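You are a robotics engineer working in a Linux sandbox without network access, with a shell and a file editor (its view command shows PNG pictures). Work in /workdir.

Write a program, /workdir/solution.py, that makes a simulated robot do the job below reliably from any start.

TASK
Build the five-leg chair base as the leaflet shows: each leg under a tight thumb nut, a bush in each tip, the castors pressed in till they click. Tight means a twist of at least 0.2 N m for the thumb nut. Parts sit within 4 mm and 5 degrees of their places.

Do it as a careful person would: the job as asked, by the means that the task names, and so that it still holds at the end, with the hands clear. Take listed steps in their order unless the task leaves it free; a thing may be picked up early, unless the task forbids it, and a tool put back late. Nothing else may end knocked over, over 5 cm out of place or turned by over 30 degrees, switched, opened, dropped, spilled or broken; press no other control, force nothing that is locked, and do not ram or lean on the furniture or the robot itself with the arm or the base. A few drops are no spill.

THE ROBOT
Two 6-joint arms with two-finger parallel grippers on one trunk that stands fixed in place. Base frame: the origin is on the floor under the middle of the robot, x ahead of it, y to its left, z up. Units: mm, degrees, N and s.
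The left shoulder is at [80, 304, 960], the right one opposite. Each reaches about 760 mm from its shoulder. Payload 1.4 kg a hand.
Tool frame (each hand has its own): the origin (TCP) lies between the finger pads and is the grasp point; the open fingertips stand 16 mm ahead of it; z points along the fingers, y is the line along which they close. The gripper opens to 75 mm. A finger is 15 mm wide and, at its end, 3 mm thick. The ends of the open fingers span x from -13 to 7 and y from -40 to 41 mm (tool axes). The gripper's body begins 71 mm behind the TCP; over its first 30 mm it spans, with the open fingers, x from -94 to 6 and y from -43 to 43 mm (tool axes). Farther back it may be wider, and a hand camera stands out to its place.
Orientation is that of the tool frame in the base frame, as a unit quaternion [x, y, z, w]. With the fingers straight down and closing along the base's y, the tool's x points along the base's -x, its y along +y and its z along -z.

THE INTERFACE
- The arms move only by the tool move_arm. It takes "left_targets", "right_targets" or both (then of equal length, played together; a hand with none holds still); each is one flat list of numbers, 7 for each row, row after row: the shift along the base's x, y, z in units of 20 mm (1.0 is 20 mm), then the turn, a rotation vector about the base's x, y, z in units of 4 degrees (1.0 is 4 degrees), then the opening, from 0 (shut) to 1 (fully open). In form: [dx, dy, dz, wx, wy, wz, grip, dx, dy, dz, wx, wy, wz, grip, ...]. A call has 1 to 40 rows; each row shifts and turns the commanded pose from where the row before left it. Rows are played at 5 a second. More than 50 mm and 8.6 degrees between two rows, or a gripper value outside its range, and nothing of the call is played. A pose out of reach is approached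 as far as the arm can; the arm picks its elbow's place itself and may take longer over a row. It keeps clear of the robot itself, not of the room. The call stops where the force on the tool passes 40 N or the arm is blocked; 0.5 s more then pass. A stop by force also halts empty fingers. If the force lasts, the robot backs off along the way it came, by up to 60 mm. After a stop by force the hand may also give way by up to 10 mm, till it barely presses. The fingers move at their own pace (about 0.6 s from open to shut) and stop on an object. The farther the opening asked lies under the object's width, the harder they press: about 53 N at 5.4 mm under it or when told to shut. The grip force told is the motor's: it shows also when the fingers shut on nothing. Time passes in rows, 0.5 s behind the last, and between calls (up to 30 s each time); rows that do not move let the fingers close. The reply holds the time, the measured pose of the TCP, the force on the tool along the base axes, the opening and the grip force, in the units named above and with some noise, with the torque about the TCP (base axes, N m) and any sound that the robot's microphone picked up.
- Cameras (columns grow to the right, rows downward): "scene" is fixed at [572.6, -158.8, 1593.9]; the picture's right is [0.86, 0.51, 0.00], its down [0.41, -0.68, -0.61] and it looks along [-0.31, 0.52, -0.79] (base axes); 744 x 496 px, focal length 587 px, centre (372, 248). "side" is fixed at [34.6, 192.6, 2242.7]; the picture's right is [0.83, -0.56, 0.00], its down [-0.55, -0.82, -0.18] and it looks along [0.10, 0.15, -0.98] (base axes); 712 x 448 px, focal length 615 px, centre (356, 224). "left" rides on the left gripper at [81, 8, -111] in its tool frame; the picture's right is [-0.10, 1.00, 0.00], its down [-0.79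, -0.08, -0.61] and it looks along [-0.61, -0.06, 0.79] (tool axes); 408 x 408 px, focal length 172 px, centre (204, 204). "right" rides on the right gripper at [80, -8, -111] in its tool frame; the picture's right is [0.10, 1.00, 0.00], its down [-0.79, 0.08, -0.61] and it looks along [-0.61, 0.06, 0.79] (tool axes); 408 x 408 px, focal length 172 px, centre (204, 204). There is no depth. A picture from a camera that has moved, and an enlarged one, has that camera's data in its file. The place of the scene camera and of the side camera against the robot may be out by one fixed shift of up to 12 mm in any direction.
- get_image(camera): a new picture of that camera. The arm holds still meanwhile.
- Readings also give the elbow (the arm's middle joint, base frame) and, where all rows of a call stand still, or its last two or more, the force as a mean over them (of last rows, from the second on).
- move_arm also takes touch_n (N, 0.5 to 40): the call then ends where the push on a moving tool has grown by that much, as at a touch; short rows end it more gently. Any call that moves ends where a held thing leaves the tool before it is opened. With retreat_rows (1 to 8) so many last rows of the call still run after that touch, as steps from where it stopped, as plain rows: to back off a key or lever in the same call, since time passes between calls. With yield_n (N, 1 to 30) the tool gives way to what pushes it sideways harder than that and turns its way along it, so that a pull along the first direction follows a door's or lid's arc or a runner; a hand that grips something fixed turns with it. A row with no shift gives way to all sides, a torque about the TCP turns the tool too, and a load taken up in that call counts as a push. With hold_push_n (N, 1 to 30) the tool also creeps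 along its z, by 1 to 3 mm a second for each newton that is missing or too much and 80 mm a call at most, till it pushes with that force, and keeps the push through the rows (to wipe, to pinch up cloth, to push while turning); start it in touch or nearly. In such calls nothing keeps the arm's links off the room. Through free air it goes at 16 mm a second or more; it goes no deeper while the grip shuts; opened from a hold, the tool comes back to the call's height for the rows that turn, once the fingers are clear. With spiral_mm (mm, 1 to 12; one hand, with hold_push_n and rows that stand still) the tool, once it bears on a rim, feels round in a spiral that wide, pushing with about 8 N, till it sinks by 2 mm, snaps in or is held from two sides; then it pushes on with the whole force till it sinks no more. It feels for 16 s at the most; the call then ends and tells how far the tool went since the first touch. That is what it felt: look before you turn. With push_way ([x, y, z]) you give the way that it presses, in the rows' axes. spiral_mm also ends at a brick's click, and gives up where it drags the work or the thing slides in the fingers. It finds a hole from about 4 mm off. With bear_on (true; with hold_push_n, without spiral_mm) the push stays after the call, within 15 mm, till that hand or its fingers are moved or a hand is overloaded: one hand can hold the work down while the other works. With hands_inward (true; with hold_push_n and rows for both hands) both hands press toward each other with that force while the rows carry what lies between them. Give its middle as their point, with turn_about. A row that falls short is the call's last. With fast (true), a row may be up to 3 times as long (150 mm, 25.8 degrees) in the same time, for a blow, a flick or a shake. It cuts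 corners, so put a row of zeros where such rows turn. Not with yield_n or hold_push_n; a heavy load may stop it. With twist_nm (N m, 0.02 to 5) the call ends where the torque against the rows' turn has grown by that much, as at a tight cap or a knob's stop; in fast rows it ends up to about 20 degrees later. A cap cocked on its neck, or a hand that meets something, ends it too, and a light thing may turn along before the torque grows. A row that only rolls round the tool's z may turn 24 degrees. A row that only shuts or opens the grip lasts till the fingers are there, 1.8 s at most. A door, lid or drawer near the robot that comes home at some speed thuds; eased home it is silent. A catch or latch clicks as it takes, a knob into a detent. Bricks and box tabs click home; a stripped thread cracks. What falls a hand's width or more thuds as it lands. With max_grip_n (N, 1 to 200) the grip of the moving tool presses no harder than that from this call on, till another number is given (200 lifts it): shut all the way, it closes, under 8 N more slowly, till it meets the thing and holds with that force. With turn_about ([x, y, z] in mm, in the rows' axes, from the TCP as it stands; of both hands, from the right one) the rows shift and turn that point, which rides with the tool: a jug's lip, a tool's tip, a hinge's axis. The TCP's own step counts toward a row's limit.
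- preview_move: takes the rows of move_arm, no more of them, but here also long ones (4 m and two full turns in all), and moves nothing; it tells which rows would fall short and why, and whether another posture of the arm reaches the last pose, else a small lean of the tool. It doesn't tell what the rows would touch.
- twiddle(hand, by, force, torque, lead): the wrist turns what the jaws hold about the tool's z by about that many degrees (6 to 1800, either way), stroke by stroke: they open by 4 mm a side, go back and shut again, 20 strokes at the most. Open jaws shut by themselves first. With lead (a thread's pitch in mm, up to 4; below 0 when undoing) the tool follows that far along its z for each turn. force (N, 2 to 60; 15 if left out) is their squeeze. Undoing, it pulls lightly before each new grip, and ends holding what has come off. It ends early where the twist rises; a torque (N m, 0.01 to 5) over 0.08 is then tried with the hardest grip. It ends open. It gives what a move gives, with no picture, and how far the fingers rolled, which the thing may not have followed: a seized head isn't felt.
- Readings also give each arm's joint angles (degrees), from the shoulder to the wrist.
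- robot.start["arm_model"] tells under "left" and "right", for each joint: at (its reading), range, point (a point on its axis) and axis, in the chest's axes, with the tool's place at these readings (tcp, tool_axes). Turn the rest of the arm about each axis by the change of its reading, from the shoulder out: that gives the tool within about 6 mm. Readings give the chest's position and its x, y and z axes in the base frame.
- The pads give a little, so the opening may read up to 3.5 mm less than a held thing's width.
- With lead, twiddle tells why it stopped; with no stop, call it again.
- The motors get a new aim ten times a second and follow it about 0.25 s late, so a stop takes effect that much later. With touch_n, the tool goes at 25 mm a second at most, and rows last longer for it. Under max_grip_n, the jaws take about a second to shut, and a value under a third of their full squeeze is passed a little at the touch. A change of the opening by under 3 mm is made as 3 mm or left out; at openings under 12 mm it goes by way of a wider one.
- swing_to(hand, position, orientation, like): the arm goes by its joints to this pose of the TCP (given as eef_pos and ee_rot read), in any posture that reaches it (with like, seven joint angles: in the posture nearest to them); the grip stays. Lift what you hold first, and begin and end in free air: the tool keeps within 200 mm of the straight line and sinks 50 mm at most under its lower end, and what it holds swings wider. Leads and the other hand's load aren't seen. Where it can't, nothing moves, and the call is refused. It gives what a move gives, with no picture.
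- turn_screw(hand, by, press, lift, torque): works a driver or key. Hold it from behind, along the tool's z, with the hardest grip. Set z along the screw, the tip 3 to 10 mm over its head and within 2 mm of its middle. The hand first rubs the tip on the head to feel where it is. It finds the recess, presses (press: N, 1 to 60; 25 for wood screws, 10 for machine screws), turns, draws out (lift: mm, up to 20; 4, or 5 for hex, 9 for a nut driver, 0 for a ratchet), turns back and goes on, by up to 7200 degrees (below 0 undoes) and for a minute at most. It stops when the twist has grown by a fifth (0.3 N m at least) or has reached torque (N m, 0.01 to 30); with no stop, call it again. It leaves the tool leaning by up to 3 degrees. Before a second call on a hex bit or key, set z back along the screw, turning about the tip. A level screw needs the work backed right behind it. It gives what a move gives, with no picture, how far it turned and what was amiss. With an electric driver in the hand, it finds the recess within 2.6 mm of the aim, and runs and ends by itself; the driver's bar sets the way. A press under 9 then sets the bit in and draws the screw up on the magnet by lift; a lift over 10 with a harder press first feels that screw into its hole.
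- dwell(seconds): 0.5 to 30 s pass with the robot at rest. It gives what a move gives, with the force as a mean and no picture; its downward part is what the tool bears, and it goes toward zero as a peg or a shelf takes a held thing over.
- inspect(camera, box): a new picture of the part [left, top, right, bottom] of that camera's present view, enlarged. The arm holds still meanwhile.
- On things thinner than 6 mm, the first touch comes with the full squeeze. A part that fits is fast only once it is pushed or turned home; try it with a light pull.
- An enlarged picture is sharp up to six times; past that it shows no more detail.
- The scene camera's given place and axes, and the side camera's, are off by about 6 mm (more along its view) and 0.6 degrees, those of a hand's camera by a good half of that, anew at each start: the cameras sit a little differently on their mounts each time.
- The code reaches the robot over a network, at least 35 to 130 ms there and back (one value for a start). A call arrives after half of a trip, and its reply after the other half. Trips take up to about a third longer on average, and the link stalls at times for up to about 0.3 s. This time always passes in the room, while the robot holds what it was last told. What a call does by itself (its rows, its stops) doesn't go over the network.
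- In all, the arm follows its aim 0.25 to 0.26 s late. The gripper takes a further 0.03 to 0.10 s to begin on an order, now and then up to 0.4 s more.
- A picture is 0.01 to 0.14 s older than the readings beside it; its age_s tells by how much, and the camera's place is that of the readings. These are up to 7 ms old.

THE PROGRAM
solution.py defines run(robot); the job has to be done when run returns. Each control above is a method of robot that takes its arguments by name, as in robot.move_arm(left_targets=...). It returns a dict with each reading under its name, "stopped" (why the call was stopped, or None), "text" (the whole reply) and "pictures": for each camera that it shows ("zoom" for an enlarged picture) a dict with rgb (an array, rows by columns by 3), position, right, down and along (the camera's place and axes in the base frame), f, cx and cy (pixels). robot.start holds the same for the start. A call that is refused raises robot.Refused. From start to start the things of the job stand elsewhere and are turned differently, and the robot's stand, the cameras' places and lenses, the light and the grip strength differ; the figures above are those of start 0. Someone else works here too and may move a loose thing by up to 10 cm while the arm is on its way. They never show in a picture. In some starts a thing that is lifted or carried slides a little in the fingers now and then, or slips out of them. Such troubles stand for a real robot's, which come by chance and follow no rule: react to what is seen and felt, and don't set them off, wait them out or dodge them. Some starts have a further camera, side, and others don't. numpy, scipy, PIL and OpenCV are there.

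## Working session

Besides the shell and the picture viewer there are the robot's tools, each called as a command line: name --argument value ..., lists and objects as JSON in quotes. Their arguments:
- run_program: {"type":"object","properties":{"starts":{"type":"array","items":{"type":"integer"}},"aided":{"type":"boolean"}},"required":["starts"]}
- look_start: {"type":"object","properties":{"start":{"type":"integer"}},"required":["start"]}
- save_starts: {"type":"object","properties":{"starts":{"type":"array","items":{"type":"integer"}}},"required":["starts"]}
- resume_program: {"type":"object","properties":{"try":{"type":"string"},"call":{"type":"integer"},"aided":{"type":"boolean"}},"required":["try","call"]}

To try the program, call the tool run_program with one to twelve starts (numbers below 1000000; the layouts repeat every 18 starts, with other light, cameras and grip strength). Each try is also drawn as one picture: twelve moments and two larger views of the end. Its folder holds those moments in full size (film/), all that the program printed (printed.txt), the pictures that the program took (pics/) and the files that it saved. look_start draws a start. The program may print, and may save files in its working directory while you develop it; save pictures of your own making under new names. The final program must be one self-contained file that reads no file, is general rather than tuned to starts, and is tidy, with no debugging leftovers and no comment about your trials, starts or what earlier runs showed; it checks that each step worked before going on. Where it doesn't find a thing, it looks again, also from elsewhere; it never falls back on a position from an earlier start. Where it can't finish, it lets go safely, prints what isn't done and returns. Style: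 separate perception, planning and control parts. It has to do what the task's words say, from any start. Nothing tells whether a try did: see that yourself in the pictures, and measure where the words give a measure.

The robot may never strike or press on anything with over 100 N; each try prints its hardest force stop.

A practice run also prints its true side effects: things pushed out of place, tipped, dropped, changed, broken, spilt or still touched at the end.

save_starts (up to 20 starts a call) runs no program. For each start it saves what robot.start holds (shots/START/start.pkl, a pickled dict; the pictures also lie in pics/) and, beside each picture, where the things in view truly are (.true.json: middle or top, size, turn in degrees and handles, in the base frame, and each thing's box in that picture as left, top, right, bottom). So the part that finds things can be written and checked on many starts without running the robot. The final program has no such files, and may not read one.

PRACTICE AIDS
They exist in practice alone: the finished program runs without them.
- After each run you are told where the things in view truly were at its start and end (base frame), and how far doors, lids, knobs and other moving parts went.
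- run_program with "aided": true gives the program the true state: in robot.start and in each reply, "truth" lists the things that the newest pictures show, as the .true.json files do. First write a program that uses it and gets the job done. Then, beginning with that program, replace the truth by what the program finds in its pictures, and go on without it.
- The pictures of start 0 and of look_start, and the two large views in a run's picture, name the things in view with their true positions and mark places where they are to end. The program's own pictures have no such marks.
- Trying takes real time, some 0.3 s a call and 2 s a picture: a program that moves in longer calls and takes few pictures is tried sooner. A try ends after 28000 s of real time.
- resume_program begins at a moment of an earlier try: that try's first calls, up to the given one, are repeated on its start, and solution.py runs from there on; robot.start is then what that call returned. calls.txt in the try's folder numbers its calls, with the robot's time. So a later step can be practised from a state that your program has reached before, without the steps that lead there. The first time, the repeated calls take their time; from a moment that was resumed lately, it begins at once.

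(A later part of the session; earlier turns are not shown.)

```bash
cd /workdir; cat m/60_control.py m/70_looking.py
```

```text
# =============================================================================
# Control
# =============================================================================

class Arm:
    """One arm: its readings, its true pose and its moves.

    Friction makes a joint trail its command by LAG, and load by a bias that is
    learnt on the way, so every path is played with that much lead. Steps too small
    for that are made by short kicks of the command.
    """

    LAG = np.array([0.33, 1.3, 0.75, 0.62, 0.57, 0.53])
    KICK_YIELD = np.array([0.6, 0.5, 0.65, 0.35, 0.33, 0.4])
    STIFFNESS = np.array([80.0, 80.0, 80.0, 10.0, 10.0, 10.0])      # N m / rad
    ROW_SHIFT, ROW_TURN, MAX_ROWS = 48.0, 8.3, 40

    def __init__(self, robot, side, picture):
        self.robot, self.side, self.lens = robot, side, Lens(picture)
        self.take_readings(robot.start)
        self.command, self.grip = forward(side, self.joints), self.width
        self.errors = ArmErrors(side, inverse(self.command) @ stated_camera_pose(picture))
        self.sense, self.correction = np.zeros(6), np.eye(4)
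        self.bias = np.array([0.0, -0.3, 0.0, 0.0, 0.0, 0.0])
        self.kick_threshold = np.outer([1.7, 1.7], self.LAG)
        self.load, self.hold = None, None       # the part in the fingers and its pose in the tool frame
        self.clicked = False

    # ---- readings and true poses

    def take_readings(self, reply):
        joints, position, quaternion, force, moment = (
            np.array(reply[f"{self.side}_{name}"], float)
            for name in ("joint angles", "eef_pos", "ee_rot", "contact_force", "moment"))
        joints = np.delete(joints, 2)
        pose = make_pose(position, Rotation.from_quat(quaternion).as_matrix())
        weights = np.array([1.0, 1.0, 1.0, 0.5, 0.5, 0.5])
        slopes = jacobian(self.side, joints) * weights[:, None]
        miss = difference(pose, forward(self.side, joints)) * weights
        self.joints = joints + np.linalg.solve(slopes.T @ slopes + np.eye(6), slopes.T @ miss)
        self.force, self.moment = force, moment
        self.width, self.squeeze = reply[f"{self.side}_grip_width"], reply[f"{self.side}_finger_force"]

    def tool_at(self, joints):
        return self.correction @ self.errors.links(joints, self.sense)[-1]

    @property
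    def tool(self):
        return self.tool_at(self.joints)

    def joints_for(self, tool):
        return within_limits(self.errors.joints_for(inverse(self.correction) @ tool))

    def correct(self, camera):
        """Takes the camera's fitted pose as the truth round about here."""
        self.correction = camera.pose @ inverse(self.tool @ self.errors.mount()) @ self.correction

    def points(self):
        """Points on the hand and on what it holds (tool frame)."""
        load = transform(self.hold, self.load.shape.points[::3]) if self.load else np.zeros((0, 3))
        return np.r_[finger_points(self.width), hand_points(self.side, self.width), load]

    # ---- pictures

    def view(self, picture, camera=None):
        """A view of this arm's camera, in which the hand itself is hidden."""
        view = View(picture, camera or Camera(self.tool @ self.errors.mount()))
        for corners in hand_hulls(self.width):
            view.hide(transform(view.camera.pose @ inverse(self.errors.mount()), corners), 1.0)
        return view

    def picture(self):
        return self.robot.get_image(camera=self.side)["pictures"][self.side]

    def look(self):
        return self.view(self.picture())

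    def look_at(self, point, radius, camera=None):
        """An enlarged view round a point, or None where the camera does not cover it."""
        camera = camera or Camera(self.tool @ self.errors.mount())
        box = self.lens.box_round(transform(inverse(camera.pose), point), radius)
        return box and self.view(self.robot.inspect(camera=self.side, box=box)["pictures"]["zoom"], camera)

    # ---- moves

    def call(self, name, **options):
        reply = getattr(self.robot, name)(**options)
        self.take_readings(reply)
        self.clicked |= any(sound in reply["text"].partition("heard")[2] for sound in ("snap", "click"))
        return reply

    def send(self, commands, grip=None, **options):
        """Plays commanded joint angles, a row for each; returns why the arm was stopped, if it was."""
        self.grip = float(np.clip(self.grip if grip is None else grip, 0, FULL_OPENING))
        rows = []
        for goal in forward(self.side, commands):
            step, self.command = difference(goal, self.command), goal
            count = int(max(length(step[:3]) / self.ROW_SHIFT, length(step[3:]) / self.ROW_TURN)) + 1
            rows += [np.r_[step[:3] / 20 / count, step[3:] / 4 / count, self.grip / FULL_OPENING]] * count
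        for first in range(0, len(rows), self.MAX_ROWS):
            targets = np.concatenate(rows[first:first + self.MAX_ROWS]).tolist()
            stopped = self.call("move_arm", **{f"{self.side}_targets": targets}, **options)["stopped"]
            if stopped:
                self.anchor()
                if self.load and "left the tool" in stopped:
                    raise Trouble(f"the {self.load.kind} slipped out of the fingers")
                return stopped
        return None

    def anchor(self):
        """Sets the command anew to where the arm is, as a stop leaves it unknown."""
        goal, self.command = forward(self.side, within_limits(self.joints + self.bias)), forward(self.side, self.joints)
        self.call("swing_to", hand=self.side, position=goal[:3, 3].tolist(), like=np.insert(self.joints, 2, 0).tolist(),
                  orientation=Rotation.from_matrix(goal[:3, :3]).as_quat().tolist())
        self.command = goal

    def lead(self, force, point=None):
        """How far the joints' commands must run ahead for a point on the tool (base frame) to push so."""
        return np.degrees(np.degrees(jacobian(self.side, self.joints, point)[:3].T @ force) / 1000 / self.STIFFNESS)

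    def go(self, path, grip=None, rest=2, force=None, again=True):
        """Moves along a path of joint readings; one through free air (with no force) refines the bias."""
        commands, joints, run = [], self.joints, np.zeros(6)
        ahead = self.bias + (0 if force is None else self.lead(force))
        for target in path:
            step, joints = target - joints, target
            self.sense = np.clip(self.sense + step / 0.1, -1, 1)
            run = np.where(run * step < 0, 0, run) + step
            commands.append(target + ahead + self.LAG * np.clip(run / 0.1, -1, 1))
        stopped = self.send(commands + commands[-1:] * rest, grip)
        if stopped and again and self.joints[2] < STRETCHED:
            self.go(path[length(path - self.joints).argmin():], grip, rest, force, False)
        elif stopped:
            raise Trouble(f"the {self.side} arm was {stopped}")
        elif force is None and rest >= 2:
            self.bias = self.bias + 0.4 * (abs(run) > 1.2) * np.clip(joints - self.joints, -0.8, 0.8)

    def lift(self, height, step=8.0):
        self.go(self.line(raised(self.errors, self.tool, height), step))

    def push(self, goal, force, point=None, stir=0.0):
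        """Aims for a goal close by, and pushes with that force besides; stir is a level force that goes once round."""
        joints = self.joints_for(goal)
        ways = np.sign(joints - self.joints) * (abs(joints - self.joints) > 0.3)
        self.sense = np.where(ways, ways, self.sense)
        turns = np.arange(0, 406, 45.0) if stir else []
        forces = [force + transform(turn_z(turn), [stir, 0, 0]) for turn in turns] + [force] * 3
        return self.send([joints + self.bias + self.LAG * ways + self.lead(each, point) for each in forces])

    def set_grip(self, grip, rows=3, **options):
        """Opens or shuts the fingers while the joints are left at ease."""
        return self.send([self.joints + self.bias] * rows, grip, **options)

    def line(self, goal, step=12.0):
        """Joint readings along the straight line from the tool's true pose to the goal."""
        start = self.tool
        way = difference(goal, start)
        count = int(max(length(way[:3]), 4 * length(way[3:])) / step) + 1
        joints = self.joints_for(np.array([blend(start, goal, k / count) for k in range(count + 1)]))
        sense = np.clip(self.sense + (joints[-1] - joints[0]) / 0.1, -1, 1)
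        return joints[1:] + ArmErrors.BACKLASH * sense

    def kick(self, steps):
        """Shifts joints by fractions of a degree, and learns how hard a kick that takes."""
        before, ways, kicked = self.joints, (steps > 0).astype(int), np.flatnonzero(steps)
        ease = before + self.bias
        push = np.sign(steps) * self.kick_threshold[ways, np.arange(6)] + steps / self.KICK_YIELD
        self.send([ease, ease + push, ease])
        moved = self.joints - before
        short = np.sign(steps) * (steps - moved) / self.KICK_YIELD
        self.kick_threshold[ways[kicked], kicked] += 0.5 * np.clip(short, -0.6, 0.6)[kicked]
        self.kick_threshold = np.clip(self.kick_threshold, 0.7 * self.LAG, 4 * self.LAG)
        self.sense = np.clip(self.sense + np.where(steps != 0, moved, 0) / 0.1, -1, 1)

    def dip_angle(self, point, height):
        """The turn of the shoulder alone that takes a point (tool frame) to that height."""
        angle = 0.0
        for _ in range(3):
            joints = self.joints + angle * np.eye(6)[1]
            place = transform(self.tool_at(joints), point)
            angle += (height - place[2]) / jacobian(self.side, joints, place)[2, 1]
        return angle

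    def dip(self, point, height, push=0.0):
        """Lowers or lifts by the shoulder alone, so that the other joints stay exactly put."""
        angle = self.dip_angle(point, height)
        lead = np.sign(angle) * self.LAG[1] + self.lead(-push * UP)[1]
        ease, count = self.joints + self.bias, int(abs(angle) / 0.6) + 1
        turns = np.r_[lead * 0.7, lead + np.linspace(0, angle, count + 1)[1:], lead + angle]
        self.sense[1] = np.sign(angle)
        self.send(ease + turns[:, None] * np.eye(6)[1])

    def settle(self, point, height, tolerance=1.2):
        """Dips, with more lead each time, till the point is at that height; returns how far over it the point stays."""
        extra = 0.0
        for _ in range(4):
            self.dip(point, height - extra)
            miss = transform(self.tool, point)[2] - height
            if abs(miss) < tolerance:
                break
            extra += np.clip(0.9 * miss, -4, 4)
        return miss

    def trim(self, goal, point, tolerance, yaw_matters=True):
        """Kicks the joints till a dip would take the point (tool frame) to its place at the goal; returns how often."""
        target = transform(goal, point)
        for kicks in range(7):
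            joints = self.joints + self.dip_angle(point, target[2]) * np.eye(6)[1]
            tool = self.tool_at(joints)
            miss = np.r_[target - transform(tool, point), difference(goal, tool)[3:]]
            weights = np.array([1, 1, 10, 0.4, 0.4, 0.6 * yaw_matters + 0.01])
            coarse = length(miss[:2]) > 2.5 or length(miss[3:] * weights[3:]) > 0.7
            if length(miss[:2]) < tolerance and not coarse:
                break
            costs = np.array([0.3, 0.01, 0.6, 0.2, 0.2, 0.3] if coarse else [1e3, 0.01, 1e3, 0.2, 0.2, 1e3])
            slopes = jacobian(self.side, joints, transform(tool, point)) * weights[:, None]
            steps = np.linalg.solve(slopes.T @ slopes + np.diag(costs ** 2), slopes.T @ (miss * weights))
            steps[1] = 0
            self.kick(np.where(abs(steps) > [0.06, 1, 0.15, 0.03, 0.04, 0.15], np.clip(0.85 * steps, -0.8, 0.8), 0))
        return kicks


# =============================================================================
# Control: moving the cameras about and keeping the scene up to date
# =============================================================================

PARKINGS = [{"left": 55, "right": -55}, {"left": 105, "right": -55}, {"left": 5, "right": -100}]
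# Poses from which an arm learns its errors: reach, swing, height, roll, tilt, way of the tilt.
TOUR = [(340, 0, 210, 0, 0, 0), (380, 22, 160, -70, 0, 0), (400, -18, 160, 70, 0, 0), (440, 0, 140, 20, 30, 0),
        (360, 12, 160, -30, 25, -90), (300, -12, 190, 40, 20, 90), (450, 0, 120, -60, 0, 0),
        (560, -8, 170, 0, 35, 0), (330, 0, 120, 0, 0, 0)]
TILE = 300.0


class Workshop:
    """The robot with its arms and cameras, and what it knows of the scene."""

    def __init__(self, robot):
        pictures = robot.start["pictures"]
        self.robot = robot
        self.arms = {side: Arm(robot, side, pictures[side]) for side in MIRROR}
        self.fixed = {name: (Lens(picture), Camera(stated_camera_pose(picture)))
                      for name, picture in pictures.items() if name not in MIRROR}
        self.parking, self.parked, self.scene = PARKINGS[0], set(), None

    # ---- getting about

    def travel(self, arm, tool, grip=None, rest=2):
        """Takes the tool to a pose by a free route, while the other arm keeps out of the way."""
        self.park(*[other for other in self.arms.values() if other is not arm])
        self.parked.discard(arm.side)
        self._drive(arm, tool, grip, rest)

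    def park(self, *arms):
        for arm in arms:
            if arm.side not in self.parked:
                self._drive(arm, hand_pose(arm.side, 240, self.parking[arm.side], 1010, tilt=5), None, 0)
                self.parked.add(arm.side)

    def _drive(self, arm, tool, grip, rest):
        arm.correction = np.eye(4)
        goal = arm.joints_for(tool)
        if self.scene is None:
            path = joint_line(arm.joints, goal)
        else:
            path = plan_route(arm.errors, arm.joints, goal, arm.points(), self.scene.relief())
        arm.go(path, grip, rest)

    # ---- first finding the work

    def fixed_view(self, name, picture=None):
        """A view of a fixed camera in which the arms are hidden."""
        picture = picture or self.robot.get_image(camera=name)["pictures"][name]
        return self.hide_arms(View(picture, self.fixed[name][1]))

    def hide_arms(self, view, but=None):
        for arm in self.arms.values():
            for corners in arm_hulls(arm.errors.links(arm.joints)) * (arm is not but):
                view.hide(corners, 5)
        return view

    def locate(self):
        """Finds the hub, the board and the leaflet, parking the arms elsewhere if they hide them."""
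        for self.parking in PARKINGS:
            self.parked.clear()
            self.park(*self.arms.values())
            views = [self.fixed_view(name) for name in self.fixed]
            found = [(view, *find_hub(view)) for view in views]
            view, hub, fit = max(found, key=lambda entry: entry[2].hits[entry[1]])
            if fit.support() > 0.6 and fit.seen[hub] > 250:
                board, fit = find_board(view, hub)
                if fit.support() > 0.5:
                    break
        else:
            raise Trouble("the hub and its board were not found")
        board.pose = board.pose @ turn_z(180 * (heading(board.pose[:3, 0]) ** 2 > 110 ** 2))
        hub.pose = shift(z=board.position[2] - hub.position[2]) @ hub.pose
        for other in views:
            if other is not view:
                find_camera(other, [board, hub], loosely(15, 1.5) ** 2)
        self.scene = Scene(board, hub, find_leaflet(views, board))

    def calibrate(self, arm, target):
        """Learns an arm's errors from its camera's views of the board and the hub."""
        scene, good = self.scene, 0
        away = target - shoulder(arm.side)
        for number, (reach, swing, height, *turns) in enumerate(TOUR * 2):
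            again = number >= len(TOUR)
            if again and good >= 7:
                break
            lean = np.clip((length(away[:2]) - 450) / 8, 0, 25) * (reach < 500)
            tool = hand_pose(arm.side, reach + 5 * lean, heading(away) + swing, scene.level + height + 40 * again, *turns)
            tool = nudge(np.r_[0, 0, 0, lean * unit(np.cross(away, UP))], tool[:3, 3]) @ tool
            if scene.relief().gap(tool, arm.points(), 30) < 10:
                continue
            self.travel(arm, tool, FULL_OPENING, 3)
            good += self._sight(arm)
        if good < 4:
            raise Trouble(f"the {arm.side} hand's camera does not make out the board")

    def _sight(self, arm):
        picture, errors, hub = arm.picture(), arm.errors, self.scene.hub
        view = View(picture, Camera(errors.mount()))
        fit = Fit([view], [Body("fingers", np.eye(4), finger_shape(arm.width))], {view.camera: loosely(6, 1)})
        if fit.support() > 0.7:
            errors.learn(np.full(6, np.nan), np.zeros(6), view.camera.pose, fit.covariance(view.camera))
        view, bodies, screens = arm.view(picture), [self.scene.board, hub], [self.scene.mount]
        self.hide_arms(view, but=arm)
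        fit = find_camera(view, bodies, errors.camera_covariance(arm.joints, arm.sense), screens)
        if fit.support() < 0.5 or sum(fit.seen.values()) < 80:
            return False
        fit = Fit([view], bodies, {view.camera: loosely(5, 1), hub: sliding(0.5, 0.1)}, (4, 3, 2, 2), screens)
        errors.learn(arm.joints, arm.sense, view.camera.pose, fit.covariance(view.camera))
        return True

    def get_ready(self):
        self.locate()
        scene, (left, right) = self.scene, self.arms.values()
        self.calibrate(left, scene.hub.position)
        scene.mount.pose = left.errors.foot()
        scene.settle()
        right.errors.values[:3] = left.errors.values[:3]
        self.calibrate(right, transform(scene.board.pose, [-60, -290, 0]))

    # ---- finding the parts

    def tiles(self):
        """Middles of squares that cover the board and the table round it, the likeliest first."""
        places = [(x, y, 0) for y in (-170, -450, 320, 80) for x in (180, -110)]
        return list(transform(self.scene.board.pose, places))

    def survey(self, centres, half=TILE / 2, distance=380.0, asides=(-17, 17), thorough=False):
        """Finds the loose parts in squares round the centres, from the fixed cameras and the nearer hand's."""
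        views = []
        self.park(*self.arms.values())
        for centre, (name, (lens, camera)) in itertools.product(centres, self.fixed.items()):
            box = lens.box_round(transform(inverse(camera.pose), centre), 1.36 * half)
            if box:
                views.append(self.fixed_view(name, self.robot.inspect(camera=name, box=box)["pictures"]["zoom"]))
        for centre, aside in itertools.product(centres, asides):
            arm = min(self.arms.values(), key=lambda arm: length(centre - shoulder(arm.side)))
            tool = lookout(arm, centre, distance, aside, self.scene.relief())
            if tool is not None:
                self.travel(arm, tool, FULL_OPENING)
                wide = self.observe(arm)[0][0]
                views.append(arm.look_at(centre, 1.15 * half, wide.camera) or wide)
        for centre in centres:
            find_parts(views, self.scene, centre, half, thorough)
        self.scene.surveyed = True

    # ---- close looks

    def observe(self, arm, free=None, spots=()):
        """Fits the hand's camera and the free bodies to a wide view and to close ones of the spots."""
        scene, free = self.scene, free or {}
        wide = arm.look()
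        views = [wide] + [view for view in (arm.look_at(*spot, wide.camera) for spot in spots) if view]
        freedom = {wide.camera: np.linalg.cholesky(arm.errors.camera_covariance(arm.joints, arm.sense)), **free}
        bodies = list({body: None for body in [scene.board, scene.hub, *free]})
        screens, hub_before = [scene.mount, *scene.bodies()], scene.hub.pose
        if arm.load:
            screens.append(Body(arm.load.kind, arm.tool @ arm.hold))
        fit = Fit([wide], bodies, freedom, screens=screens)
        if spots:
            fit = Fit(views, bodies, freedom, (10, 7, 5, 3, 2, 2), screens)
        scene.carry(scene.hub.pose @ inverse(hub_before), but=bodies)
        arm.correct(wide.camera)
        return views, fit

    def recheck(self, arm, part):
        """Looks at a loose part from close by and notes what is truly there; tells whether it is this part."""
        scene, before = self.scene, part.pose
        free = {part: sliding(4, 0 if stands(part.kind, part.pose) else 5)}
        views, _ = self.observe(arm, free, [(middle(part), SIZES[part.kind] + 12)])
        views = views if part.kind == "leg" else views[-1:]
        scene.loose.remove(part)
        screens = [scene.mount, *scene.bodies()]
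        found = refit(views, part, screens)
        if found.support < 0.7:
            floor = Relief(scene.level - BOARD_THICKNESS).plus([scene.board])
            place = transform(before, [LEG_HOLE, 0, 0] if part.kind == "leg" else MIDDLES[part.kind])
            other = identify(views, np.r_[place[:2], floor.top(place)], floor, screens)
            if other and other.merit > 1.15 * found.merit + 5:
                found = other
        if not believable(found, screens):
            return False
        if found.kind == part.kind:
            part.pose, part.merit, found = found.pose, max(part.merit, found.merit), part
        scene.loose.append(found)
        return found is part

    def measure_hold(self, arm, views, least_support=0.45, guesses=()):
        """Notes how the part lies in the fingers."""
        part = held_part(views, arm.load.kind, arm.tool, list(guesses) or [arm.hold], self.scene.bodies())
        if part.support < least_support:
            raise Trouble(f"the {part.kind} does not show in the fingers")
        if part.support > 0.45:
            arm.hold = inverse(arm.tool) @ part.pose

    def load_spot(self, arm):
        return transform(arm.tool @ arm.hold, MIDDLES[arm.load.kind]), SIZES[arm.load.kind] + 8

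    def watch_seat(self, arm, kind, place, free=None):
        """Looks closely at a seat, with what is fitted there, and at the part in the fingers."""
        scene = self.scene
        bearers = [scene.fitted[other, place] for other in BEARERS[kind]]
        spots = [(transform(scene.seat(kind, place), TIPS[kind]) + (ENTRY[kind] + 8) * UP, 30)]
        spots += [self.load_spot(arm)] if arm.load and kind == "castor" else []
        free = {scene.hub: sliding(2, 1), **{body: sliding(1.5, body.kind == "leg") for body in bearers}, **(free or {})}
        views, fit = self.observe(arm, free, spots)
        if arm.load:
            self.measure_hold(arm, views)
        return fit

    def relocate_hub(self, arm):
        """Finds the hub again, near where it is thought to be, from the hand above it."""
        scene, hub = self.scene, self.scene.hub
        x, y, turn = grid(np.arange(-30, 31, 5.0), np.arange(-30, 31, 5.0), np.arange(-35, 36, 1.5))
        poses = shift(x, y) @ hub.pose @ turn_z(turn)
        found, fit = best_of([arm.look()], "hub", poses, sliding(8, 3), 4, scene.bodies()[2:])
        if fit.support() < 0.5:
            raise Trouble("the hub does not show where it should")
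        scene.carry(found.pose @ inverse(hub.pose))
        self.observe(arm, {hub: sliding(3, 2)})
```

```bash
cd /workdir; cat m/75_skills.py m/80_job.py
```

```text
# =============================================================================
# Control: handling the parts
# =============================================================================

FULL_GRIP, LIGHT_GRIP = 200, 14     # N
TIGHT = 0.5                         # N m as the motors read it, which leaves room for their friction
PITCH = 1.25
# How deep a part must sink past the rim to count as in, and where to peck: along the camera's view and across it.
WELL_IN = {"leg": 8.0, "nut": 2.6, "bush": 7.0, "castor": 8.0}
PECKS = [[(0, 0), (1.5, 0), (-1.5, 0), (0, 1.5), (0, -1.5)],
         [(0, 0), (3, 0), (-3, 0), (1.5, 1.8), (1.5, -1.8), (-1.5, 1.8), (-1.5, -1.8)]]
NUT_GRASP = 19.5                    # height of the TCP over the foot of a nut that is being turned


class Fitter:
    """Picks parts up, puts them down and fits them; each step is checked, and a failed one raises Trouble."""

    def __init__(self, shop):
        self.shop, self.scene = shop, shop.scene

    # ---- loose parts

    def _approach(self, move):
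        """Looks at the part from over the move's first tool pose; returns how it lies off the plan, if not by much."""
        arm, part, planned = move.arm, move.part, move.part.pose
        tips = transform(move.tools[0], finger_points(move.opening))[:, 2].min()
        self.shop.travel(arm, raised(arm.errors, move.tools[0], part.points()[:, 2].max() - tips + 16), move.opening)
        if not self.shop.recheck(arm, part):
            raise Trouble(f"the {part.kind} is not where it was")
        offset = difference(part.pose, planned)
        return part.pose @ inverse(planned) if length(offset[:3]) < 6 and length(offset[3:]) < 8 else None

    @staticmethod
    def _lower(arm, tool, point):
        """Takes the tool straight down to a pose, with the least error at that point (tool frame)."""
        arm.go(arm.line(shift(z=3) @ tool, 6))
        if arm.force[2] < 13:
            arm.trim(tool, point, 1.2)
            if arm.settle(point, transform(tool, point)[2]) < 4.5:
                return
        raise Trouble("the hand met something on its way down")

    def take(self, pick):
        """Picks a part up; False if it lies so differently that the pick must be planned anew."""
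        arm, part, motion = pick.arm, pick.part, self._approach(pick)
        if motion is None:
            return False
        self._lower(arm, motion @ pick.tools[0], pick.pinch)
        arm.set_grip(0, max_grip_n=FULL_GRIP)
        if not -5 < arm.width - pick.width < 8:
            raise Trouble(f"the fingers missed the {part.kind}")
        as_it_lay = inverse(arm.tool) @ part.pose @ pick.twin
        slip = difference(as_it_lay @ inverse(pick.hold) @ shift(*pick.pinch), shift(*pick.pinch))
        squared = nudge(slip * [1, 0, 1, 0, 1, 0], pick.pinch) @ pick.hold
        self.scene.loose.remove(part)
        arm.load, arm.hold = part, squared
        arm.lift(32, 5)
        views, _ = self.shop.observe(arm, spots=[self.shop.load_spot(arm)])
        self.shop.measure_hold(arm, views, guesses=[squared, shift(y=-slip[1]) @ as_it_lay])
        return True

    def _let_go(self, arm, lift):
        part, part.pose = arm.load, arm.tool @ arm.hold
        arm.set_grip(0, 2)
        arm.load = None
        arm.set_grip(arm.width + (10 if part in self.scene.fitted.values() else 16))
        arm.lift(lift)

    def put_down(self, arm, pose):
        part = arm.load
        self.shop.travel(arm, shift(z=16) @ pose @ inverse(arm.hold))
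        views, _ = self.shop.observe(arm, spots=[self.shop.load_spot(arm)])
        self.shop.measure_hold(arm, views, 0.0)
        self._lower(arm, pose @ inverse(arm.hold), transform(arm.hold, MIDDLES[part.kind]))
        self.scene.loose.append(part)
        self._let_go(arm, 40)
        if not self.shop.recheck(arm, part):
            raise Trouble(f"the {part.kind} did not stay where it was put")

    def get_clear(self, arm):
        """Takes the hand up from wherever it is, and puts down what it still holds."""
        arm.anchor()
        if arm.load:
            arm.set_grip(0, max_grip_n=FULL_GRIP)
            arm.load = arm.load if arm.width > 5 else None
        if not arm.load:
            arm.set_grip(arm.width + 12)
        arm.lift(max(self.scene.level + 110 - arm.tool[2, 3], 15))
        if arm.load:
            views, _ = self.shop.observe(arm, spots=[self.shop.load_spot(arm)])
            self.shop.measure_hold(arm, views, 0.0)
            self.put_down(arm, Planner(self.scene, [arm], arm.load.kind, [], True).destination(arm)[1])

    def drag(self, drag):
        """Bears lightly on a part with the shut fingertips and pulls it along."""
        arm, part, motion = drag.arm, drag.part, self._approach(drag)
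        if motion is None:
            return
        start = shift(*transform(motion, middle(part)) - middle(part)) @ drag.tools[0]
        way, tip = drag.tools[-1, :3, 3] - drag.tools[0, :3, 3], FINGERTIP * UP
        arm.go(arm.line(shift(z=4) @ start, 5))
        arm.trim(start, tip, 1.5, False)
        arm.dip(tip, transform(start, tip)[2] - 2, push=3)
        arm.go(arm.line(shift(*way) @ arm.tool, 3), force=1.5 * unit(way) - 3 * UP)
        part.pose = shift(*way) @ part.pose
        arm.lift(30)
        if not self.shop.recheck(arm, part):
            raise Trouble(f"the {part.kind} did not follow the fingers")

    # ---- the hub

    def shift_hub(self, arm, way):
        """Slides the hub with its jig by its ring, pulling no harder than it takes."""
        scene, shop = self.scene, self.shop
        shop.travel(arm, shift(z=35) @ hub_grasp(scene, arm), 70)
        shop.observe(arm, {scene.hub: sliding(3, 1)}, [(scene.hub.position + 45 * UP, 60)])
        self._lower(arm, hub_grasp(scene, arm), 12 * UP)
        arm.set_grip(0, max_grip_n=FULL_GRIP)
        start, force = arm.tool, 4.0
        for _ in range(30):
            rest = (start[:3, 3] + way - arm.tool[:3, 3]) * [1, 1, 0]
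            if rest @ unit(way) < 8 or arm.width < 50:
                break
            aim = shift(*way - rest + 8 * unit(rest)) @ start
            if arm.push(aim, force * (unit(rest) + UP), transform(aim, 12 * UP)):
                break
            if length((start[:3, 3] + way - arm.tool[:3, 3])[:2]) > length(rest) - 3:
                force += 2
        arm.set_grip(0, 2)
        scene.carry(shift(*(arm.tool[:3, 3] - start[:3, 3]) * [1, 1, 0]))
        arm.set_grip(70)
        arm.lift(60)
        shop.relocate_hub(arm)

    # ---- fitting

    def fit(self, arm, place, pose):
        """Brings the part in the fingers home at a place; pose is the one of its twins that suits the hand."""
        scene, part = self.scene, arm.load
        kind, twin = part.kind, inverse(scene.seat(part.kind, place)) @ pose

        def goal(height):
            return shift(z=height) @ scene.seat(kind, place) @ twin @ inverse(arm.hold)

        self.shop.travel(arm, goal(ENTRY[kind] + 16))
        self._enter(arm, place, goal)
        if kind == "nut":
            scene.fitted[kind, place], arm.load = part, None
            scene.slack.add(place)
            return self._screw_down(arm, place)
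        if self._sink(arm, place, goal, RELEASE[kind], 3, 3 * (kind == "leg")) > 3.5 and kind == "leg":
            raise Trouble("the leg does not sink into its channel")
        if kind == "castor":
            self._press_home(arm, place, goal)
        scene.fitted[kind, place] = part
        self._let_go(arm, 30 + 20 * (kind == "castor"))
        self._verify(arm, kind, place)

    def _height(self, arm, place):
        """How far the tip of the part in the fingers is above where it is to end."""
        kind = arm.load.kind
        return (transform(arm.tool @ arm.hold, TIPS[kind]) - transform(self.scene.seat(kind, place), TIPS[kind]))[2]

    def _line_up(self, arm, place, goal, first_hold):
        """Brings the part in the fingers, by sight, to just over its stud or hole."""
        kind = arm.load.kind
        for _ in range(4):
            self.shop.watch_seat(arm, kind, place)
            slid = difference(inverse(arm.hold), inverse(first_hold))
            if length(slid[:3]) > 8 or length(slid[3:]) > 9:
                raise Trouble(f"the {kind} has slid in the fingers")
            tip, target = transform(arm.hold, TIPS[kind]), goal(ENTRY[kind])
            miss = transform(target, tip) - transform(arm.tool, tip)
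            if length(miss[:2]) > 6 or miss[2] < -9:
                arm.go(arm.line(shift(z=5) @ target, 4))
                continue
            if miss[2] > -2:
                arm.settle(tip, transform(target, tip)[2] + 4, 2)
            if arm.trim(target, tip, 0.8, kind == "leg") < 2:
                return

    def _enter(self, arm, place, goal):
        """Feels for the way in with light pecks, first where the camera has it and then round about."""
        kind, first_hold = arm.load.kind, arm.hold
        for pecks in PECKS:
            self._line_up(arm, place, goal, first_hold)
            tip = transform(arm.hold, TIPS[kind])
            sight = heading(transform(arm.tool, tip) - (arm.tool @ arm.errors.mount())[:3, 3])
            for along, across in pecks:
                target = shift(*transform(turn_z(sight), [along, across, 0])) @ goal(ENTRY[kind])
                rim = transform(target, tip)[2]
                arm.trim(target, tip, 0.7, kind == "leg")
                arm.dip(tip, rim - 3, push=2)
                inside_at = ENTRY[kind] - WELL_IN[kind]
                if self._sink(arm, place, goal, inside_at, 2, 0) < inside_at:
                    return
                arm.settle(tip, rim + 4, 2.5)
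        raise Trouble(f"the {kind} does not find its way in")

    def _sink(self, arm, place, goal, height, force, stirs):
        """Pushes the part gently down to that height, stirring harder each time it catches; returns its height."""
        catches, now = 0, self._height(arm, place)
        while now > height + 0.8 * (stirs > 0) and catches <= stirs:
            tip = transform(arm.tool @ arm.hold, TIPS[arm.load.kind])
            step = 3 if stirs == 0 else 6
            arm.push(goal(max(now - step, -1)), -(force + catches) * UP, tip if arm.load.kind != "leg" else None, 1.5 * catches)
            before, now = now, self._height(arm, place)
            catches += (now > before - 1) * (1 + 3 * (now < 3))
        return now

    def _press_home(self, arm, place, goal):
        """Presses a castor in ever harder till it clicks."""
        arm.clicked = False
        for force in (6, 11, 16, 20, 24, 28, 32, 36, 40, 44):
            arm.push(goal(-1), -force * UP, (arm.tool @ arm.hold)[:3, 3])
            if arm.clicked:
                return
        raise Trouble("the castor does not click")

    def _verify(self, arm, kind, place):
        """Checks that a part that was let go sits at its seat; one that sits elsewhere counts as loose again."""
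        scene, part = self.scene, self.scene.fitted[kind, place]
        part.pose = scene.seat(kind, place)
        spreads = {"leg": [1, 1, 0.1, 0.1, 0.1, 1.5], "castor": [0.5, 0.5, 3, 1, 1, 5]}.get(kind, [0.5, 0.5, 3, 0, 0, 0])
        fit = self.shop.watch_seat(arm, kind, place, {part: np.diag(spreads)})
        offset = difference(part.pose, scene.seat(kind, place))
        if fit.support(part) < 0.5 or length(offset[:3]) > 3.5:
            del scene.fitted[kind, place]
            scene.loose += [part] if fit.support(part) >= 0.5 else []
            raise Trouble(f"the {kind} does not sit at its place")
        if kind != "leg":
            part.pose = scene.seat(kind, place)

    # ---- nuts

    def _nut_hand(self, arm, place, height, roll):
        """Tool poses for turning a nut whose foot is at that height over its seat."""
        seat = self.scene.seat("nut", place)[:3, 3]
        return (shift(*seat + (height + NUT_GRASP) * UP) @ turn_z(heading(seat - shoulder(arm.side)) + roll)
                @ FINGERS_DOWN @ shift(-Grasps.PAD_MIDDLE))

    def _regrip(self, arm, place, height, roll, grip):
        arm.set_grip(38, 2)
        now = hand_roll(arm.side, arm.tool)
        rolls = np.linspace(now, roll, int(abs(roll - now) / 8) + 2)[1:]
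        arm.go(arm.joints_for(self._nut_hand(arm, place, height, rolls)))
        arm.set_grip(0, max_grip_n=grip)
        if not 20 < arm.width < 30:
            raise Trouble("the fingers missed the nut on its stud")

    def _stroke(self, arm, place, sink=0.0):
        """Turns the nut down as far as the wrist goes, and returns by how much it should have sunk."""
        stud, start = self.scene.seat("nut", place)[:3, 3], arm.tool
        angle = STROKE + hand_roll(arm.side, start)
        travel = angle / 360 * PITCH
        tools = [shift(z=-(travel + sink) * share) @ about_upright(stud, -angle * share) @ start
                 for share in np.linspace(0, 1, int(abs(angle) / 8) + 2)[1:]]
        arm.go(arm.joints_for(np.array(tools)), force=np.zeros(3))
        return travel

    def _screw_down(self, arm, place, height=8.0):
        """Runs a nut down with a light grip, which slips when it bears, and tightens it with a hard one."""
        nut, twists = self.scene.fitted["nut", place], []
        nut.pose = shift(z=height) @ self.scene.seat("nut", place)
        arm.set_grip(0, max_grip_n=LIGHT_GRIP)
        while height > -1.5:
            height -= self._stroke(arm, place, 2.0 * (not twists))
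            twists.append(arm.moment[2])
            if len(twists) > 2 and height < 3.5 and twists[-1] > np.median(twists[:-1]) + 0.09:
                break
            self._regrip(arm, place, max(height, 0), STROKE, LIGHT_GRIP)
        self._tighten(arm, place)
        arm.set_grip(0, 2)
        arm.set_grip(40)
        arm.lift(30)
        self.scene.slack.discard(place)
        self._verify(arm, "nut", place)

    def _tighten(self, arm, place):
        stud = self.scene.seat("nut", place)[:3, 3]
        for _ in range(8):
            self._regrip(arm, place, 0, 30, FULL_GRIP)
            for lead in itertools.chain((3, 5, 7, 8, 9), itertools.repeat(10, 10)):
                arm.send([arm.joints_for(about_upright(stud, -lead) @ arm.tool) + arm.bias] * 4)
                if arm.moment[2] > TIGHT and lead >= 7:
                    return
                if hand_roll(arm.side, arm.tool) < -60:
                    break
        raise Trouble("the nut does not get tight")

    def resume_nut(self, arm, place):
        """Goes on with a nut that was left slack on its stud."""
        scene, nut = self.scene, self.scene.fitted["nut", place]
        self.shop.travel(arm, self._nut_hand(arm, place, 35, STROKE), 38)
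        rated = []
        for height in (0, 3, 6, 9):
            views, _ = self.shop.observe(arm, spots=[(nut.position, 30)]) if not rated else (views, None)
            pose = shift(z=height) @ scene.seat("nut", place)
            rated.append(fit_part(views[-1:], "nut", pose, np.diag([0.5, 0.5, 2, 0, 0, 0]), scene.bodies()))
        found = most_telling(rated)
        if found.support < 0.5:
            scene.slack.discard(place)
            del scene.fitted["nut", place]
            raise Trouble("the nut is not on its stud")
        height = max(found.position[2] - scene.seat("nut", place)[2, 3], 0)
        self._lower(arm, self._nut_hand(arm, place, height, STROKE), 9 * UP)
        self._screw_down(arm, place, height)


# =============================================================================
# The job
# =============================================================================

class Job:
    """Fits the parts kind by kind, and gets back to a known state after each trouble."""

    MOVES = 30          # at most, for each kind of part

    def __init__(self, robot):
        self.robot, self.shop = robot, Workshop(robot)
        self.arms = list(self.shop.arms.values())
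        self.scene = self.fitter = None
        self.failures, self.searches = [], 0

    def do(self):
        shop = self.shop
        shop.get_ready()
        self.scene, self.fitter = shop.scene, Fitter(shop)
        shop.survey(shop.tiles())
        self.place_hub()
        for kind in ORDER:
            self.fit_all(kind)

    def place_hub(self):
        for _ in range(4):
            way = hub_goal(self.scene)
            if way is not None:
                self.attempt(self.fitter.shift_hub, self.shop.arms["left"], way)

    def fit_all(self, kind):
        scene = self.scene
        for _ in range(self.MOVES):
            if kind == "nut" and scene.slack:
                self.attempt(self.fitter.resume_nut, self.shop.arms["left"], min(scene.slack))
            elif not scene.open_places(kind):
                return
            elif move := choose_move(scene, self.arms, kind, self.failures):
                if not self.attempt(self.carry_out, move):
                    self.failures.append(move.tools[0])
            elif not self.search():
                return

    def carry_out(self, move):
        if isinstance(move, Drag):
            return self.fitter.drag(move)
        if self.fitter.take(move):
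            move.planner.relief = self.scene.relief()
            place, pose = move.planner.destination(move.arm)
            if place is None:
                self.fitter.put_down(move.arm, pose)
            else:
                self.fitter.fit(move.arm, place, pose)

    def search(self):
        """Looks over the whole table again, each time from elsewhere; False when there is no other way to look."""
        ways = [(300.0, (-30, 30)), (240.0, (-35, 0, 35))]
        if self.searches >= len(ways):
            return False
        distance, asides = ways[self.searches]
        self.searches += 1
        self.shop.survey(self.shop.tiles(), TILE / 2, distance, asides, thorough=True)
        return True

    def attempt(self, step, *arguments):
        try:
            step(*arguments)
            return True
        except (Trouble, self.robot.Refused) as trouble:
            print(f"trouble: {trouble}")
            self.recover()
            return False

    def recover(self):
        """Frees the hands, and looks again round where they were."""
        places = [np.r_[arm.tool[:2, 3], self.scene.level] for arm in self.arms if arm.side not in self.shop.parked]
        for _ in range(4):
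            try:
                for arm in self.arms:
                    if arm.side not in self.shop.parked:
                        self.fitter.get_clear(arm)
                return self.shop.survey(places, 130.0, 330.0)
            except (Trouble, self.robot.Refused) as trouble:
                print(f"trouble: {trouble}")
        raise Trouble("the hands do not get clear")

    def finish(self):
        self.shop.park(*self.arms)
        for kind in ORDER:
            lacking = len(PLACES) - sum(key[0] == kind for key in self.scene.fitted)
            if lacking:
                print(f"not done: {lacking} of the five {kind} parts")


def run(robot):
    job = Job(robot)
    try:
        job.do()
    except (Trouble, robot.Refused) as trouble:
        print(f"gave up: {trouble}")
    job.finish()
```

```bash
cd /workdir; cat x/hooks.py devrun.py build.py ed.py dev.py; cat show.py jl.py; free -m
```

```text
_print=print
def print(*a): _print(*a);P('PRINT #%d'%N(),*a)
def f1(v): return '['+' '.join('%.1f'%x for x in np.ravel(v))+']'
def gd(arm,T):
    q=arm.errors.joints_for(T);return '%s t%.0f J5%+.0f J6%+.0f el%.0f'%(arm.side[0],angle_between(T[:3,2],-UP),q[4]-90,q[5],q[2])
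def desc(p): return '%s %s t%.0f %.0f/%.2f'%(p.kind,middle(p).round().astype(int),angle_between(p.pose[:3,2],UP),p.merit,p.support)
def around(cls,name):
    def deco(f):
        old=getattr(cls,name) if cls else globals()[name]
        def new(*a,**k): return f(old,*a,**k)
        setattr(cls,name,staticmethod(new) if isinstance(vars(cls).get(name),staticmethod) else new) if cls else globals().__setitem__(name,new)
    return deco
@around(None,'choose_move')
def _(old,scene,arms,kind,failures):
    checkpoint(JOB);m=old(scene,arms,kind,failures)
    P('MOVE',type(m).__name__,*([desc(m.part),'c%.0f'%getattr(m,'cost',0),gd(m.arm,m.tools[0]),'op%.0f'%m.opening] if m else []));return m
@after(Workshop,'survey')
def _(r,W,c,*a,**k):
    S=W.scene;P('survey #%d'%N(),len(c),'missing',[S.missing(k) for k in ORDER],'weak',[desc(p) for p in S.loose if p.support<.62])
@around(Workshop,'observe')
def _(old,W,arm,free=None,spots=()):
    b={x:x.pose for x in(free or{})};t=arm.tool;views,fit=old(W,arm,free,spots)
    LAST[:]=[views,'cam%s '%f1(difference(arm.tool,t))+' '.join('%s %.2f%s'%(x.kind,fit.support(x),f1(difference(x.pose,p)[[0,1,2,5]])) for x,p in b.items())]
    if not arm.load: snap('obs',views,W.scene.bodies())
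    return views,fit
LAST=[]
@around(Workshop,'recheck')
def _(old,W,arm,part):
    p=part.pose;r=old(W,arm,part);P('  recheck #%d'%N(),r,f1(difference(part.pose,p)),LAST[1]);return r
@around(None,'held_part')
def _(old,views,kind,tool,holds,screens):
    p=old(views,kind,tool,holds,screens);snap('held',views,[p]+screens)
    P('  held #%d %.2f'%(N(),p.support),f1(difference(inverse(tool)@p.pose,holds[0])),LAST[1] if VERB else '');return p
@around(Fitter,'_lower')
def _(old,arm,tool,point): old(arm,tool,point);P('  lower #%d'%N(),f1(difference(arm.tool,tool)))
@after(Fitter,'take')
def _(r,F,pick): P('  take',r,'w%.1f/%.1f'%(pick.arm.width,pick.width),*([f1(difference(pick.arm.hold,pick.hold))] if r else[]))
@after(Planner,'destination')
def _(r,pl,arm,*a): P('  dest',r[0],*([r[1][:3,3].round(),'t%.0f'%angle_between(r[1][:3,2],UP),gd(arm,r[1]@inverse(arm.hold))] if r[1] is not None else []))
@after(Arm,'trim')
def _(r,arm,goal,point,*a): 
    if VERB: P('    trim',r)
@after(Fitter,'_sink')
def _(r,F,arm,place,goal,h,force,stirs): P('  %s #%d h%.1f'%('sink' if stirs or force>2 else 'peck',N(),r),f1(np.r_[transform(arm.tool,transform(arm.hold,TIPS[arm.load.kind]))-transform(goal(0),transform(arm.hold,TIPS[arm.load.kind])),difference(arm.tool,goal(0))[3:]][[0,1,3,4,5]]),'Fz%.0f'%arm.force[2])
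@around(Fitter,'_verify')
def _(old,F,arm,kind,place):
    try: old(F,arm,kind,place)
    finally:
        S=F.scene;P('  verify #%d'%N(),kind,place,LAST[1],'legyaw %.2f'%difference(S.fitted['leg',place].pose,S.seat('leg',place))[5] if('leg',place)in S.fitted else'')
TW=[]
@after(Fitter,'_stroke')
def _(r,F,arm,*a): TW.append('%.2f'%arm.moment[2])
@around(Fitter,'_tighten')
def _(old,F,arm,place):
    P('  strokes',*TW);TW.clear();n=len(R.log)
    try: old(F,arm,place)
    finally: P('  tighten',*['%.2f/%.0f'%(r['left_moment'][2],r['left_joint angles'][6]) for _,_,r in R.log[n+2:] if 'left_moment' in r])
@around(Fitter,'_press_home')
def _(old,F,arm,place,goal):
    n=len(R.log)
    try: old(F,arm,place,goal)
    finally: P('  press h%.1f'%F._height(arm,place),*['%.0f/%.1f'%(r[arm.side+'_contact_force'][2],r[arm.side+'_eef_pos'][2]) for _,_,r in R.log[n:] if 'left_moment' in r])
@around(Fitter,'shift_hub')
def _(old,F,arm,way):
    n=len(R.log);h=F.scene.hub.pose;checkpoint(JOB)
    try: old(F,arm,way)
    finally: P('hub',f1(way),f1(difference(F.scene.hub.pose,h)),*['%.0f,%.0f/%.0f,%.0f'%(length(r['left_contact_force'][:2]),r['left_contact_force'][2],r['left_eef_pos'][0],r['left_eef_pos'][2]) for _,_,r in R.log[n:] if r.get('left_finger_force',0)>20])
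def truths(W):
    T={}
    if 'truth' not in R.start: return
    for name,(lens,cam) in W.fixed.items():
        for k in range(5):
            box=lens.box_round(transform(inverse(cam.pose),transform(W.scene.hub.pose@turn_z(72*k),[110,0,40])),120)
            if box:
                for t in R.inspect(camera=name,box=box)['truth']: T[t['name'],tuple(t['centre'])]=t
    dump('truth.pkl',list(T.values()))
VERB=0;RESUME=None;ONLY=None
@around(Scene,'open_places')
def _(old,S,kind):
    if not ONLY: return old(S,kind)
    if not hasattr(S,'only'):
        order=np.argsort([-length(transform(S.hub.pose@turn_z(72*k),[188,0,0])-shoulder('left')) for k in PLACES]);S.only=[order[k] for k in ONLY]
    return [p for p in old(S,kind) if p in S.only]
def main(R):
    global JOB
    if RESUME:
        import glob
        global BASE
        BASE=RESUME[1];JOB=undump(glob.glob(f'/workdir/runs/{RESUME[0]}/ck_{RESUME[1]}.pkl')[0]);JOB.scene.settle()
        try: JOB.place_hub() if not JOB.scene.fitted else 0;[JOB.fit_all(k) for k in KINDS]
        except (Trouble,R.Refused) as t: print('gave up',t)
    else:
        JOB=Job(R)
        try: JOB.do()
        except (Trouble,R.Refused) as t: print('gave up',t)
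    JOB.finish();truths(JOB.shop)
KINDS=ORDER
import pickle,time,traceback,re,os,io
np.set_printoptions(precision=2,suppress=True,linewidth=250)
cv2.setNumThreads(1)
BASE=0
class Logged:
    def __init__(s,robot):
        s.r=robot;s.start=robot.start;s.Refused=robot.Refused;s.log=[('start',{},s.slim(robot.start))];s.last=dict(robot.start)
    def slim(s,r):
        r=dict(r)
        if 'pictures' in r: r['pictures']={k:{a:b for a,b in dict(p).items() if a!='rgb'} for k,p in r['pictures'].items()}
        return r
    def __getattr__(s,name):
        if name.startswith('_'): raise AttributeError(name)
        def call(**k):
            try: r=getattr(s.r,name)(**k)
            except s.Refused as e:
                s.log.append((name,k,{'refused':str(e)}));P('REFUSED',name,str(e)[:200]);raise
            s.log.append((name,k,s.slim(r)));s.last.update(r)
            if r.get('stopped') or 'heard' in r['text']: P('  !!',name,'#%d'%N(),r.get('stopped'),[l for l in extra(r) if 'heard' in l])
            return r
        return call
_out=[]
def P(*v):
    if not _out: _out.append(open('out.txt','w',buffering=1))
    _out[0].write(' '.join(map(str,v))+'\n')
def N(): return BASE+len(R.log)-1
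def extra(r): return [l for l in r['text'].split('\n') if not re.match(r'(left_|right_|chest|time_s)',l)]
class Pk(pickle.Pickler):
    def persistent_id(s,o):
        if isinstance(o,type) and globals().get(o.__name__) is o and o.__module__==Body.__module__: return 'c:'+o.__name__
        if isinstance(o,Logged): return 'r:'
        if isinstance(o,Shape):
            for k,v in SHAPES.items():
                if v is o: return 's:'+k
        if isinstance(o,Relief): return 'n:'
class Un(pickle.Unpickler):
    def persistent_load(s,p): return {'c':lambda:globals()[p[2:]],'r':lambda:globals().get('R'),'s':lambda:SHAPES[p[2:]],'n':lambda:None}[p[0]]()
def dump(name,obj):
    with open(name,'wb') as f: Pk(f).dump(obj)
def undump(name): return Un(open(name,'rb')).load()
def checkpoint(W): dump('ck_%d.pkl'%N(),W);P('CK',N(),'t%.0f'%R.last['time_s'],'cpu%.0f'%time.process_time())
def restore(run,n):
    global BASE
    import glob
    BASE=n;W=undump(glob.glob(f'/workdir/runs/{run}_*/ck_{n}.pkl')[0]);W.scene.settle();return W
def overlay(view,bodies,scale=1,screens=(),mask=False):
    im=view.rgb.copy()
    if mask: im[view.hidden>0]=(im[view.hidden>0]*.7+np.array([0,50,0])).astype(np.uint8)
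    im=cv2.resize(im,None,fx=scale,fy=scale,interpolation=cv2.INTER_CUBIC);S=[s for b in list(bodies)+list(screens) for s in b.solids()]
    col={'board':(0,255,255),'hub':(255,0,255),'leg':(0,255,0),'nut':(255,0,0),'bush':(0,0,255),'castor':(255,255,0)}
    for b in bodies:
        Q,_=visible_edges(view,b,S)
        for u in view.project(transform(b.pose,Q))*scale-.5: cv2.circle(im,(int(u[0]*16),int(u[1]*16)),14,col.get(b.kind,(255,0,0)),-1,cv2.LINE_AA,4)
    return im
def side_by_side(ims):
    h=max(i.shape[0] for i in ims);return np.hstack([np.pad(i,((0,h-i.shape[0]),(0,0),(0,0))) for i in ims])
def snap(tag,views,bodies): cv2.imwrite(f'o{N():04d}_{tag}.jpg',side_by_side([overlay(v,bodies) for v in views])[...,::-1])
def after(cls,name):
    def deco(f):
        old=getattr(cls,name) if cls else globals()[name]
        def new(*a,**k):
            r=old(*a,**k);f(r,*a,**k);return r
        setattr(cls,name,new) if cls else globals().__setitem__(name,new)
    return deco
def run(robot):
    global R
    R=Logged(robot)
    try: main(R)
    except Exception: P(traceback.format_exc());print(traceback.format_exc()[-400:])
    finally: pickle.dump(R.log,open('log.pkl','wb'));P('END t%.0f cpu%.0f'%(R.last['time_s'],time.process_time()))
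import sys,glob,os
src=''.join(open(f).read() for f in sorted(glob.glob('/workdir/m/*.py')))
if len(sys.argv)>1: src+='\n'+open('/workdir/devrun.py').read()+'\n'+''.join(open(f).read()+'\n' for f in sys.argv[1:])
open('/workdir/solution.py','w').write(src)
compile(src,'solution.py','exec')
def sub(f,a,b,n=1):
    f='/workdir/m/'+f if '/' not in f else f
    s=open(f).read();assert a in s,(f,a);open(f,'w').write(s.replace(a,b,n))
def between(f,a,b,new):
    f='/workdir/m/'+f if '/' not in f else f
    s=open(f).read();i=s.index(a);j=s.index(b,i+1) if b else len(s);open(f,'w').write(s[:i]+new+s[j:])
import glob,pickle,numpy as np,cv2,os,json,sys
from PIL import Image
_src=''.join(open(f).read() for f in sorted(glob.glob('/workdir/m/*.py')))+'\n'+open('/workdir/devrun.py').read()
_f='/workdir/v/_all.py';open(_f,'w').write(_src)
exec(compile(_src,_f,'exec'))
P=print
def save(ims,name='a',gamma=1,cols=99):
    rows=[side_by_side(ims[k:k+cols]) for k in range(0,len(ims),cols)];w=max(r.shape[1] for r in rows)
    im=np.vstack([np.pad(r,((0,0),(0,w-r.shape[1]),(0,0))) for r in rows])
    Image.fromarray((255*(im/255.)**gamma).astype(np.uint8)).save(f'/workdir/v/{name}.png')
def rundir(start,run='*'): return sorted(glob.glob(f'/workdir/runs/{run}_start{start}'))[-1]
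def loadlog(run): return pickle.load(open(run+'/log.pkl','rb'))
def rd(f): return np.array(Image.open(f).convert('RGB'))
def truth_of(s):
    T={}
    for f in glob.glob(f'/workdir/shots/{s%18}/pics/*.true.json')+glob.glob(f'/workdir/shots/{s%18+18}/pics/*.true.json'):
        for t in json.load(open(f))['things']: T[(t['name'],tuple(t['centre']))]=t
    return list(T.values())
def start_of(s): return pickle.load(open(f'/workdir/shots/{s}/start.pkl','rb'))
_cams={}
def mkview(d):
    v=View(d,_cams.setdefault(d['pose'].tobytes(),Camera(d['pose'])));v.hidden=d['hidden'];return v
def tiles_of(s):
    W,out=undump(sorted(glob.glob(f'/workdir/runs/*_start{s}/tiles.pkl'))[-1]);W.scene.settle();return W,out
_idx={};_logs={}
def pic(run,n):
    d=f'/workdir/runs/{run}'
    if run not in _idx:
        _logs[run]=loadlog(d);_idx[run]=[(f,json.load(open(f))) for f in glob.glob(d+'/pics/*.json') if 'true' not in f]
    base=0 if _logs[run][0][2]['time_s']<1 else min(int(f.split('ck_')[1][:-4]) for f in glob.glob(d+'/ck_*'))
    name,p=list(_logs[run][n-base][2]['pictures'].items())[0]
    f=min(_idx[run],key=lambda e:abs(np.array(e[1]['position'])-p['position']).sum()+abs(e[1]['f']-p['f'])+abs(e[1]['cx']-p['cx'])+abs(e[1]['cy']-p['cy'])+50*abs(e[1].get('age_s',0)-p.get('age_s',0)))[0]
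    return dict(p,rgb=rd(f[:-4]+'png'))
def job_before(run,n):
    k=max(k for k in(int(f.split('ck_')[1][:-4]) for f in glob.glob(f'/workdir/runs/{run}/ck_*')) if k<=n)
    J=undump(f'/workdir/runs/{run}/ck_{k}.pkl');J.scene.settle();return J
def views_at(run,n,side='left',J=None):
    "the views of the observation that ended at call n, with the arm as it was"
    J=J or job_before(run,n);pic(run,n);L=_logs[run];m=n
    base=0 if L[0][2]['time_s']<1 else min(int(f.split('ck_')[1][:-4]) for f in glob.glob(f'/workdir/runs/{run}/ck_*'))
    while L[m-base][0]!='get_image': m-=1
    side=L[m-base][1]['camera'];arm=J.shop.arms[side];k=m
    while 'left_eef_pos' not in L[k-base][2]: k-=1
    arm.take_readings(L[k-base][2]);arm.correction=np.eye(4)
    w=arm.view(pic(run,m));return J,arm,[w]+[arm.view(pic(run,k),w.camera) for k in range(m+1,n+1)]
import sys,re
f=sys.argv[1];a=int(sys.argv[2]) if len(sys.argv)>2 else 0;b=int(sys.argv[3]) if len(sys.argv)>3 else 10**9
n=0;prev=None;c=0
for l in open(f'runs/{f}/out.txt'):
    m=re.search(r'(?:#|CK )(\d+)',l)
    if m:n=int(m.group(1))
    if not a<=n<=b: continue
    l=l.rstrip().replace('; the commanded pose is now the measured one','').replace('stopped in ','').replace(' hand)',')').replace('-0.0 ','0 ').replace(' 0.0',' 0').replace('[0.0','[0')
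    k=re.sub(r'[\d.]+','',l) if '!!' in l else None
    if k and k==prev: c+=1;continue
    if c: print('   (x%d)'%c);c=0
    prev=k;print(l[:230])
import pickle,sys,numpy as np,glob
np.set_printoptions(precision=1,suppress=True,linewidth=250)
d=glob.glob('runs/'+sys.argv[1]+'*')[0];log=pickle.load(open(d+'/log.pkl','rb'));base=int(sys.argv[4]) if len(sys.argv)>4 else 0
s=sys.argv[5] if len(sys.argv)>5 else 'left'
for n in range(int(sys.argv[2]),int(sys.argv[3])+1):
    name,k,r=log[n-base]
    if 'time_s' not in r or name in('get_image','inspect'): print(n,name);continue
    t=np.reshape(k.get(s+'_targets',np.zeros(7)),(-1,7))
    print(n,len(t),'d',(t[:,:6].sum(0)*[20,20,20,4,4,4]),'p',np.array(r[s+'_eef_pos']),'q',np.array(r[s+'_joint angles']),'F',np.round(r[s+'_contact_force']).astype(int),(r['stopped'] or '')[15:50])
               total        used        free      shared  buff/cache   available
Mem:            3984         378        3414          13         432        3605
Swap:              0           0           0
```

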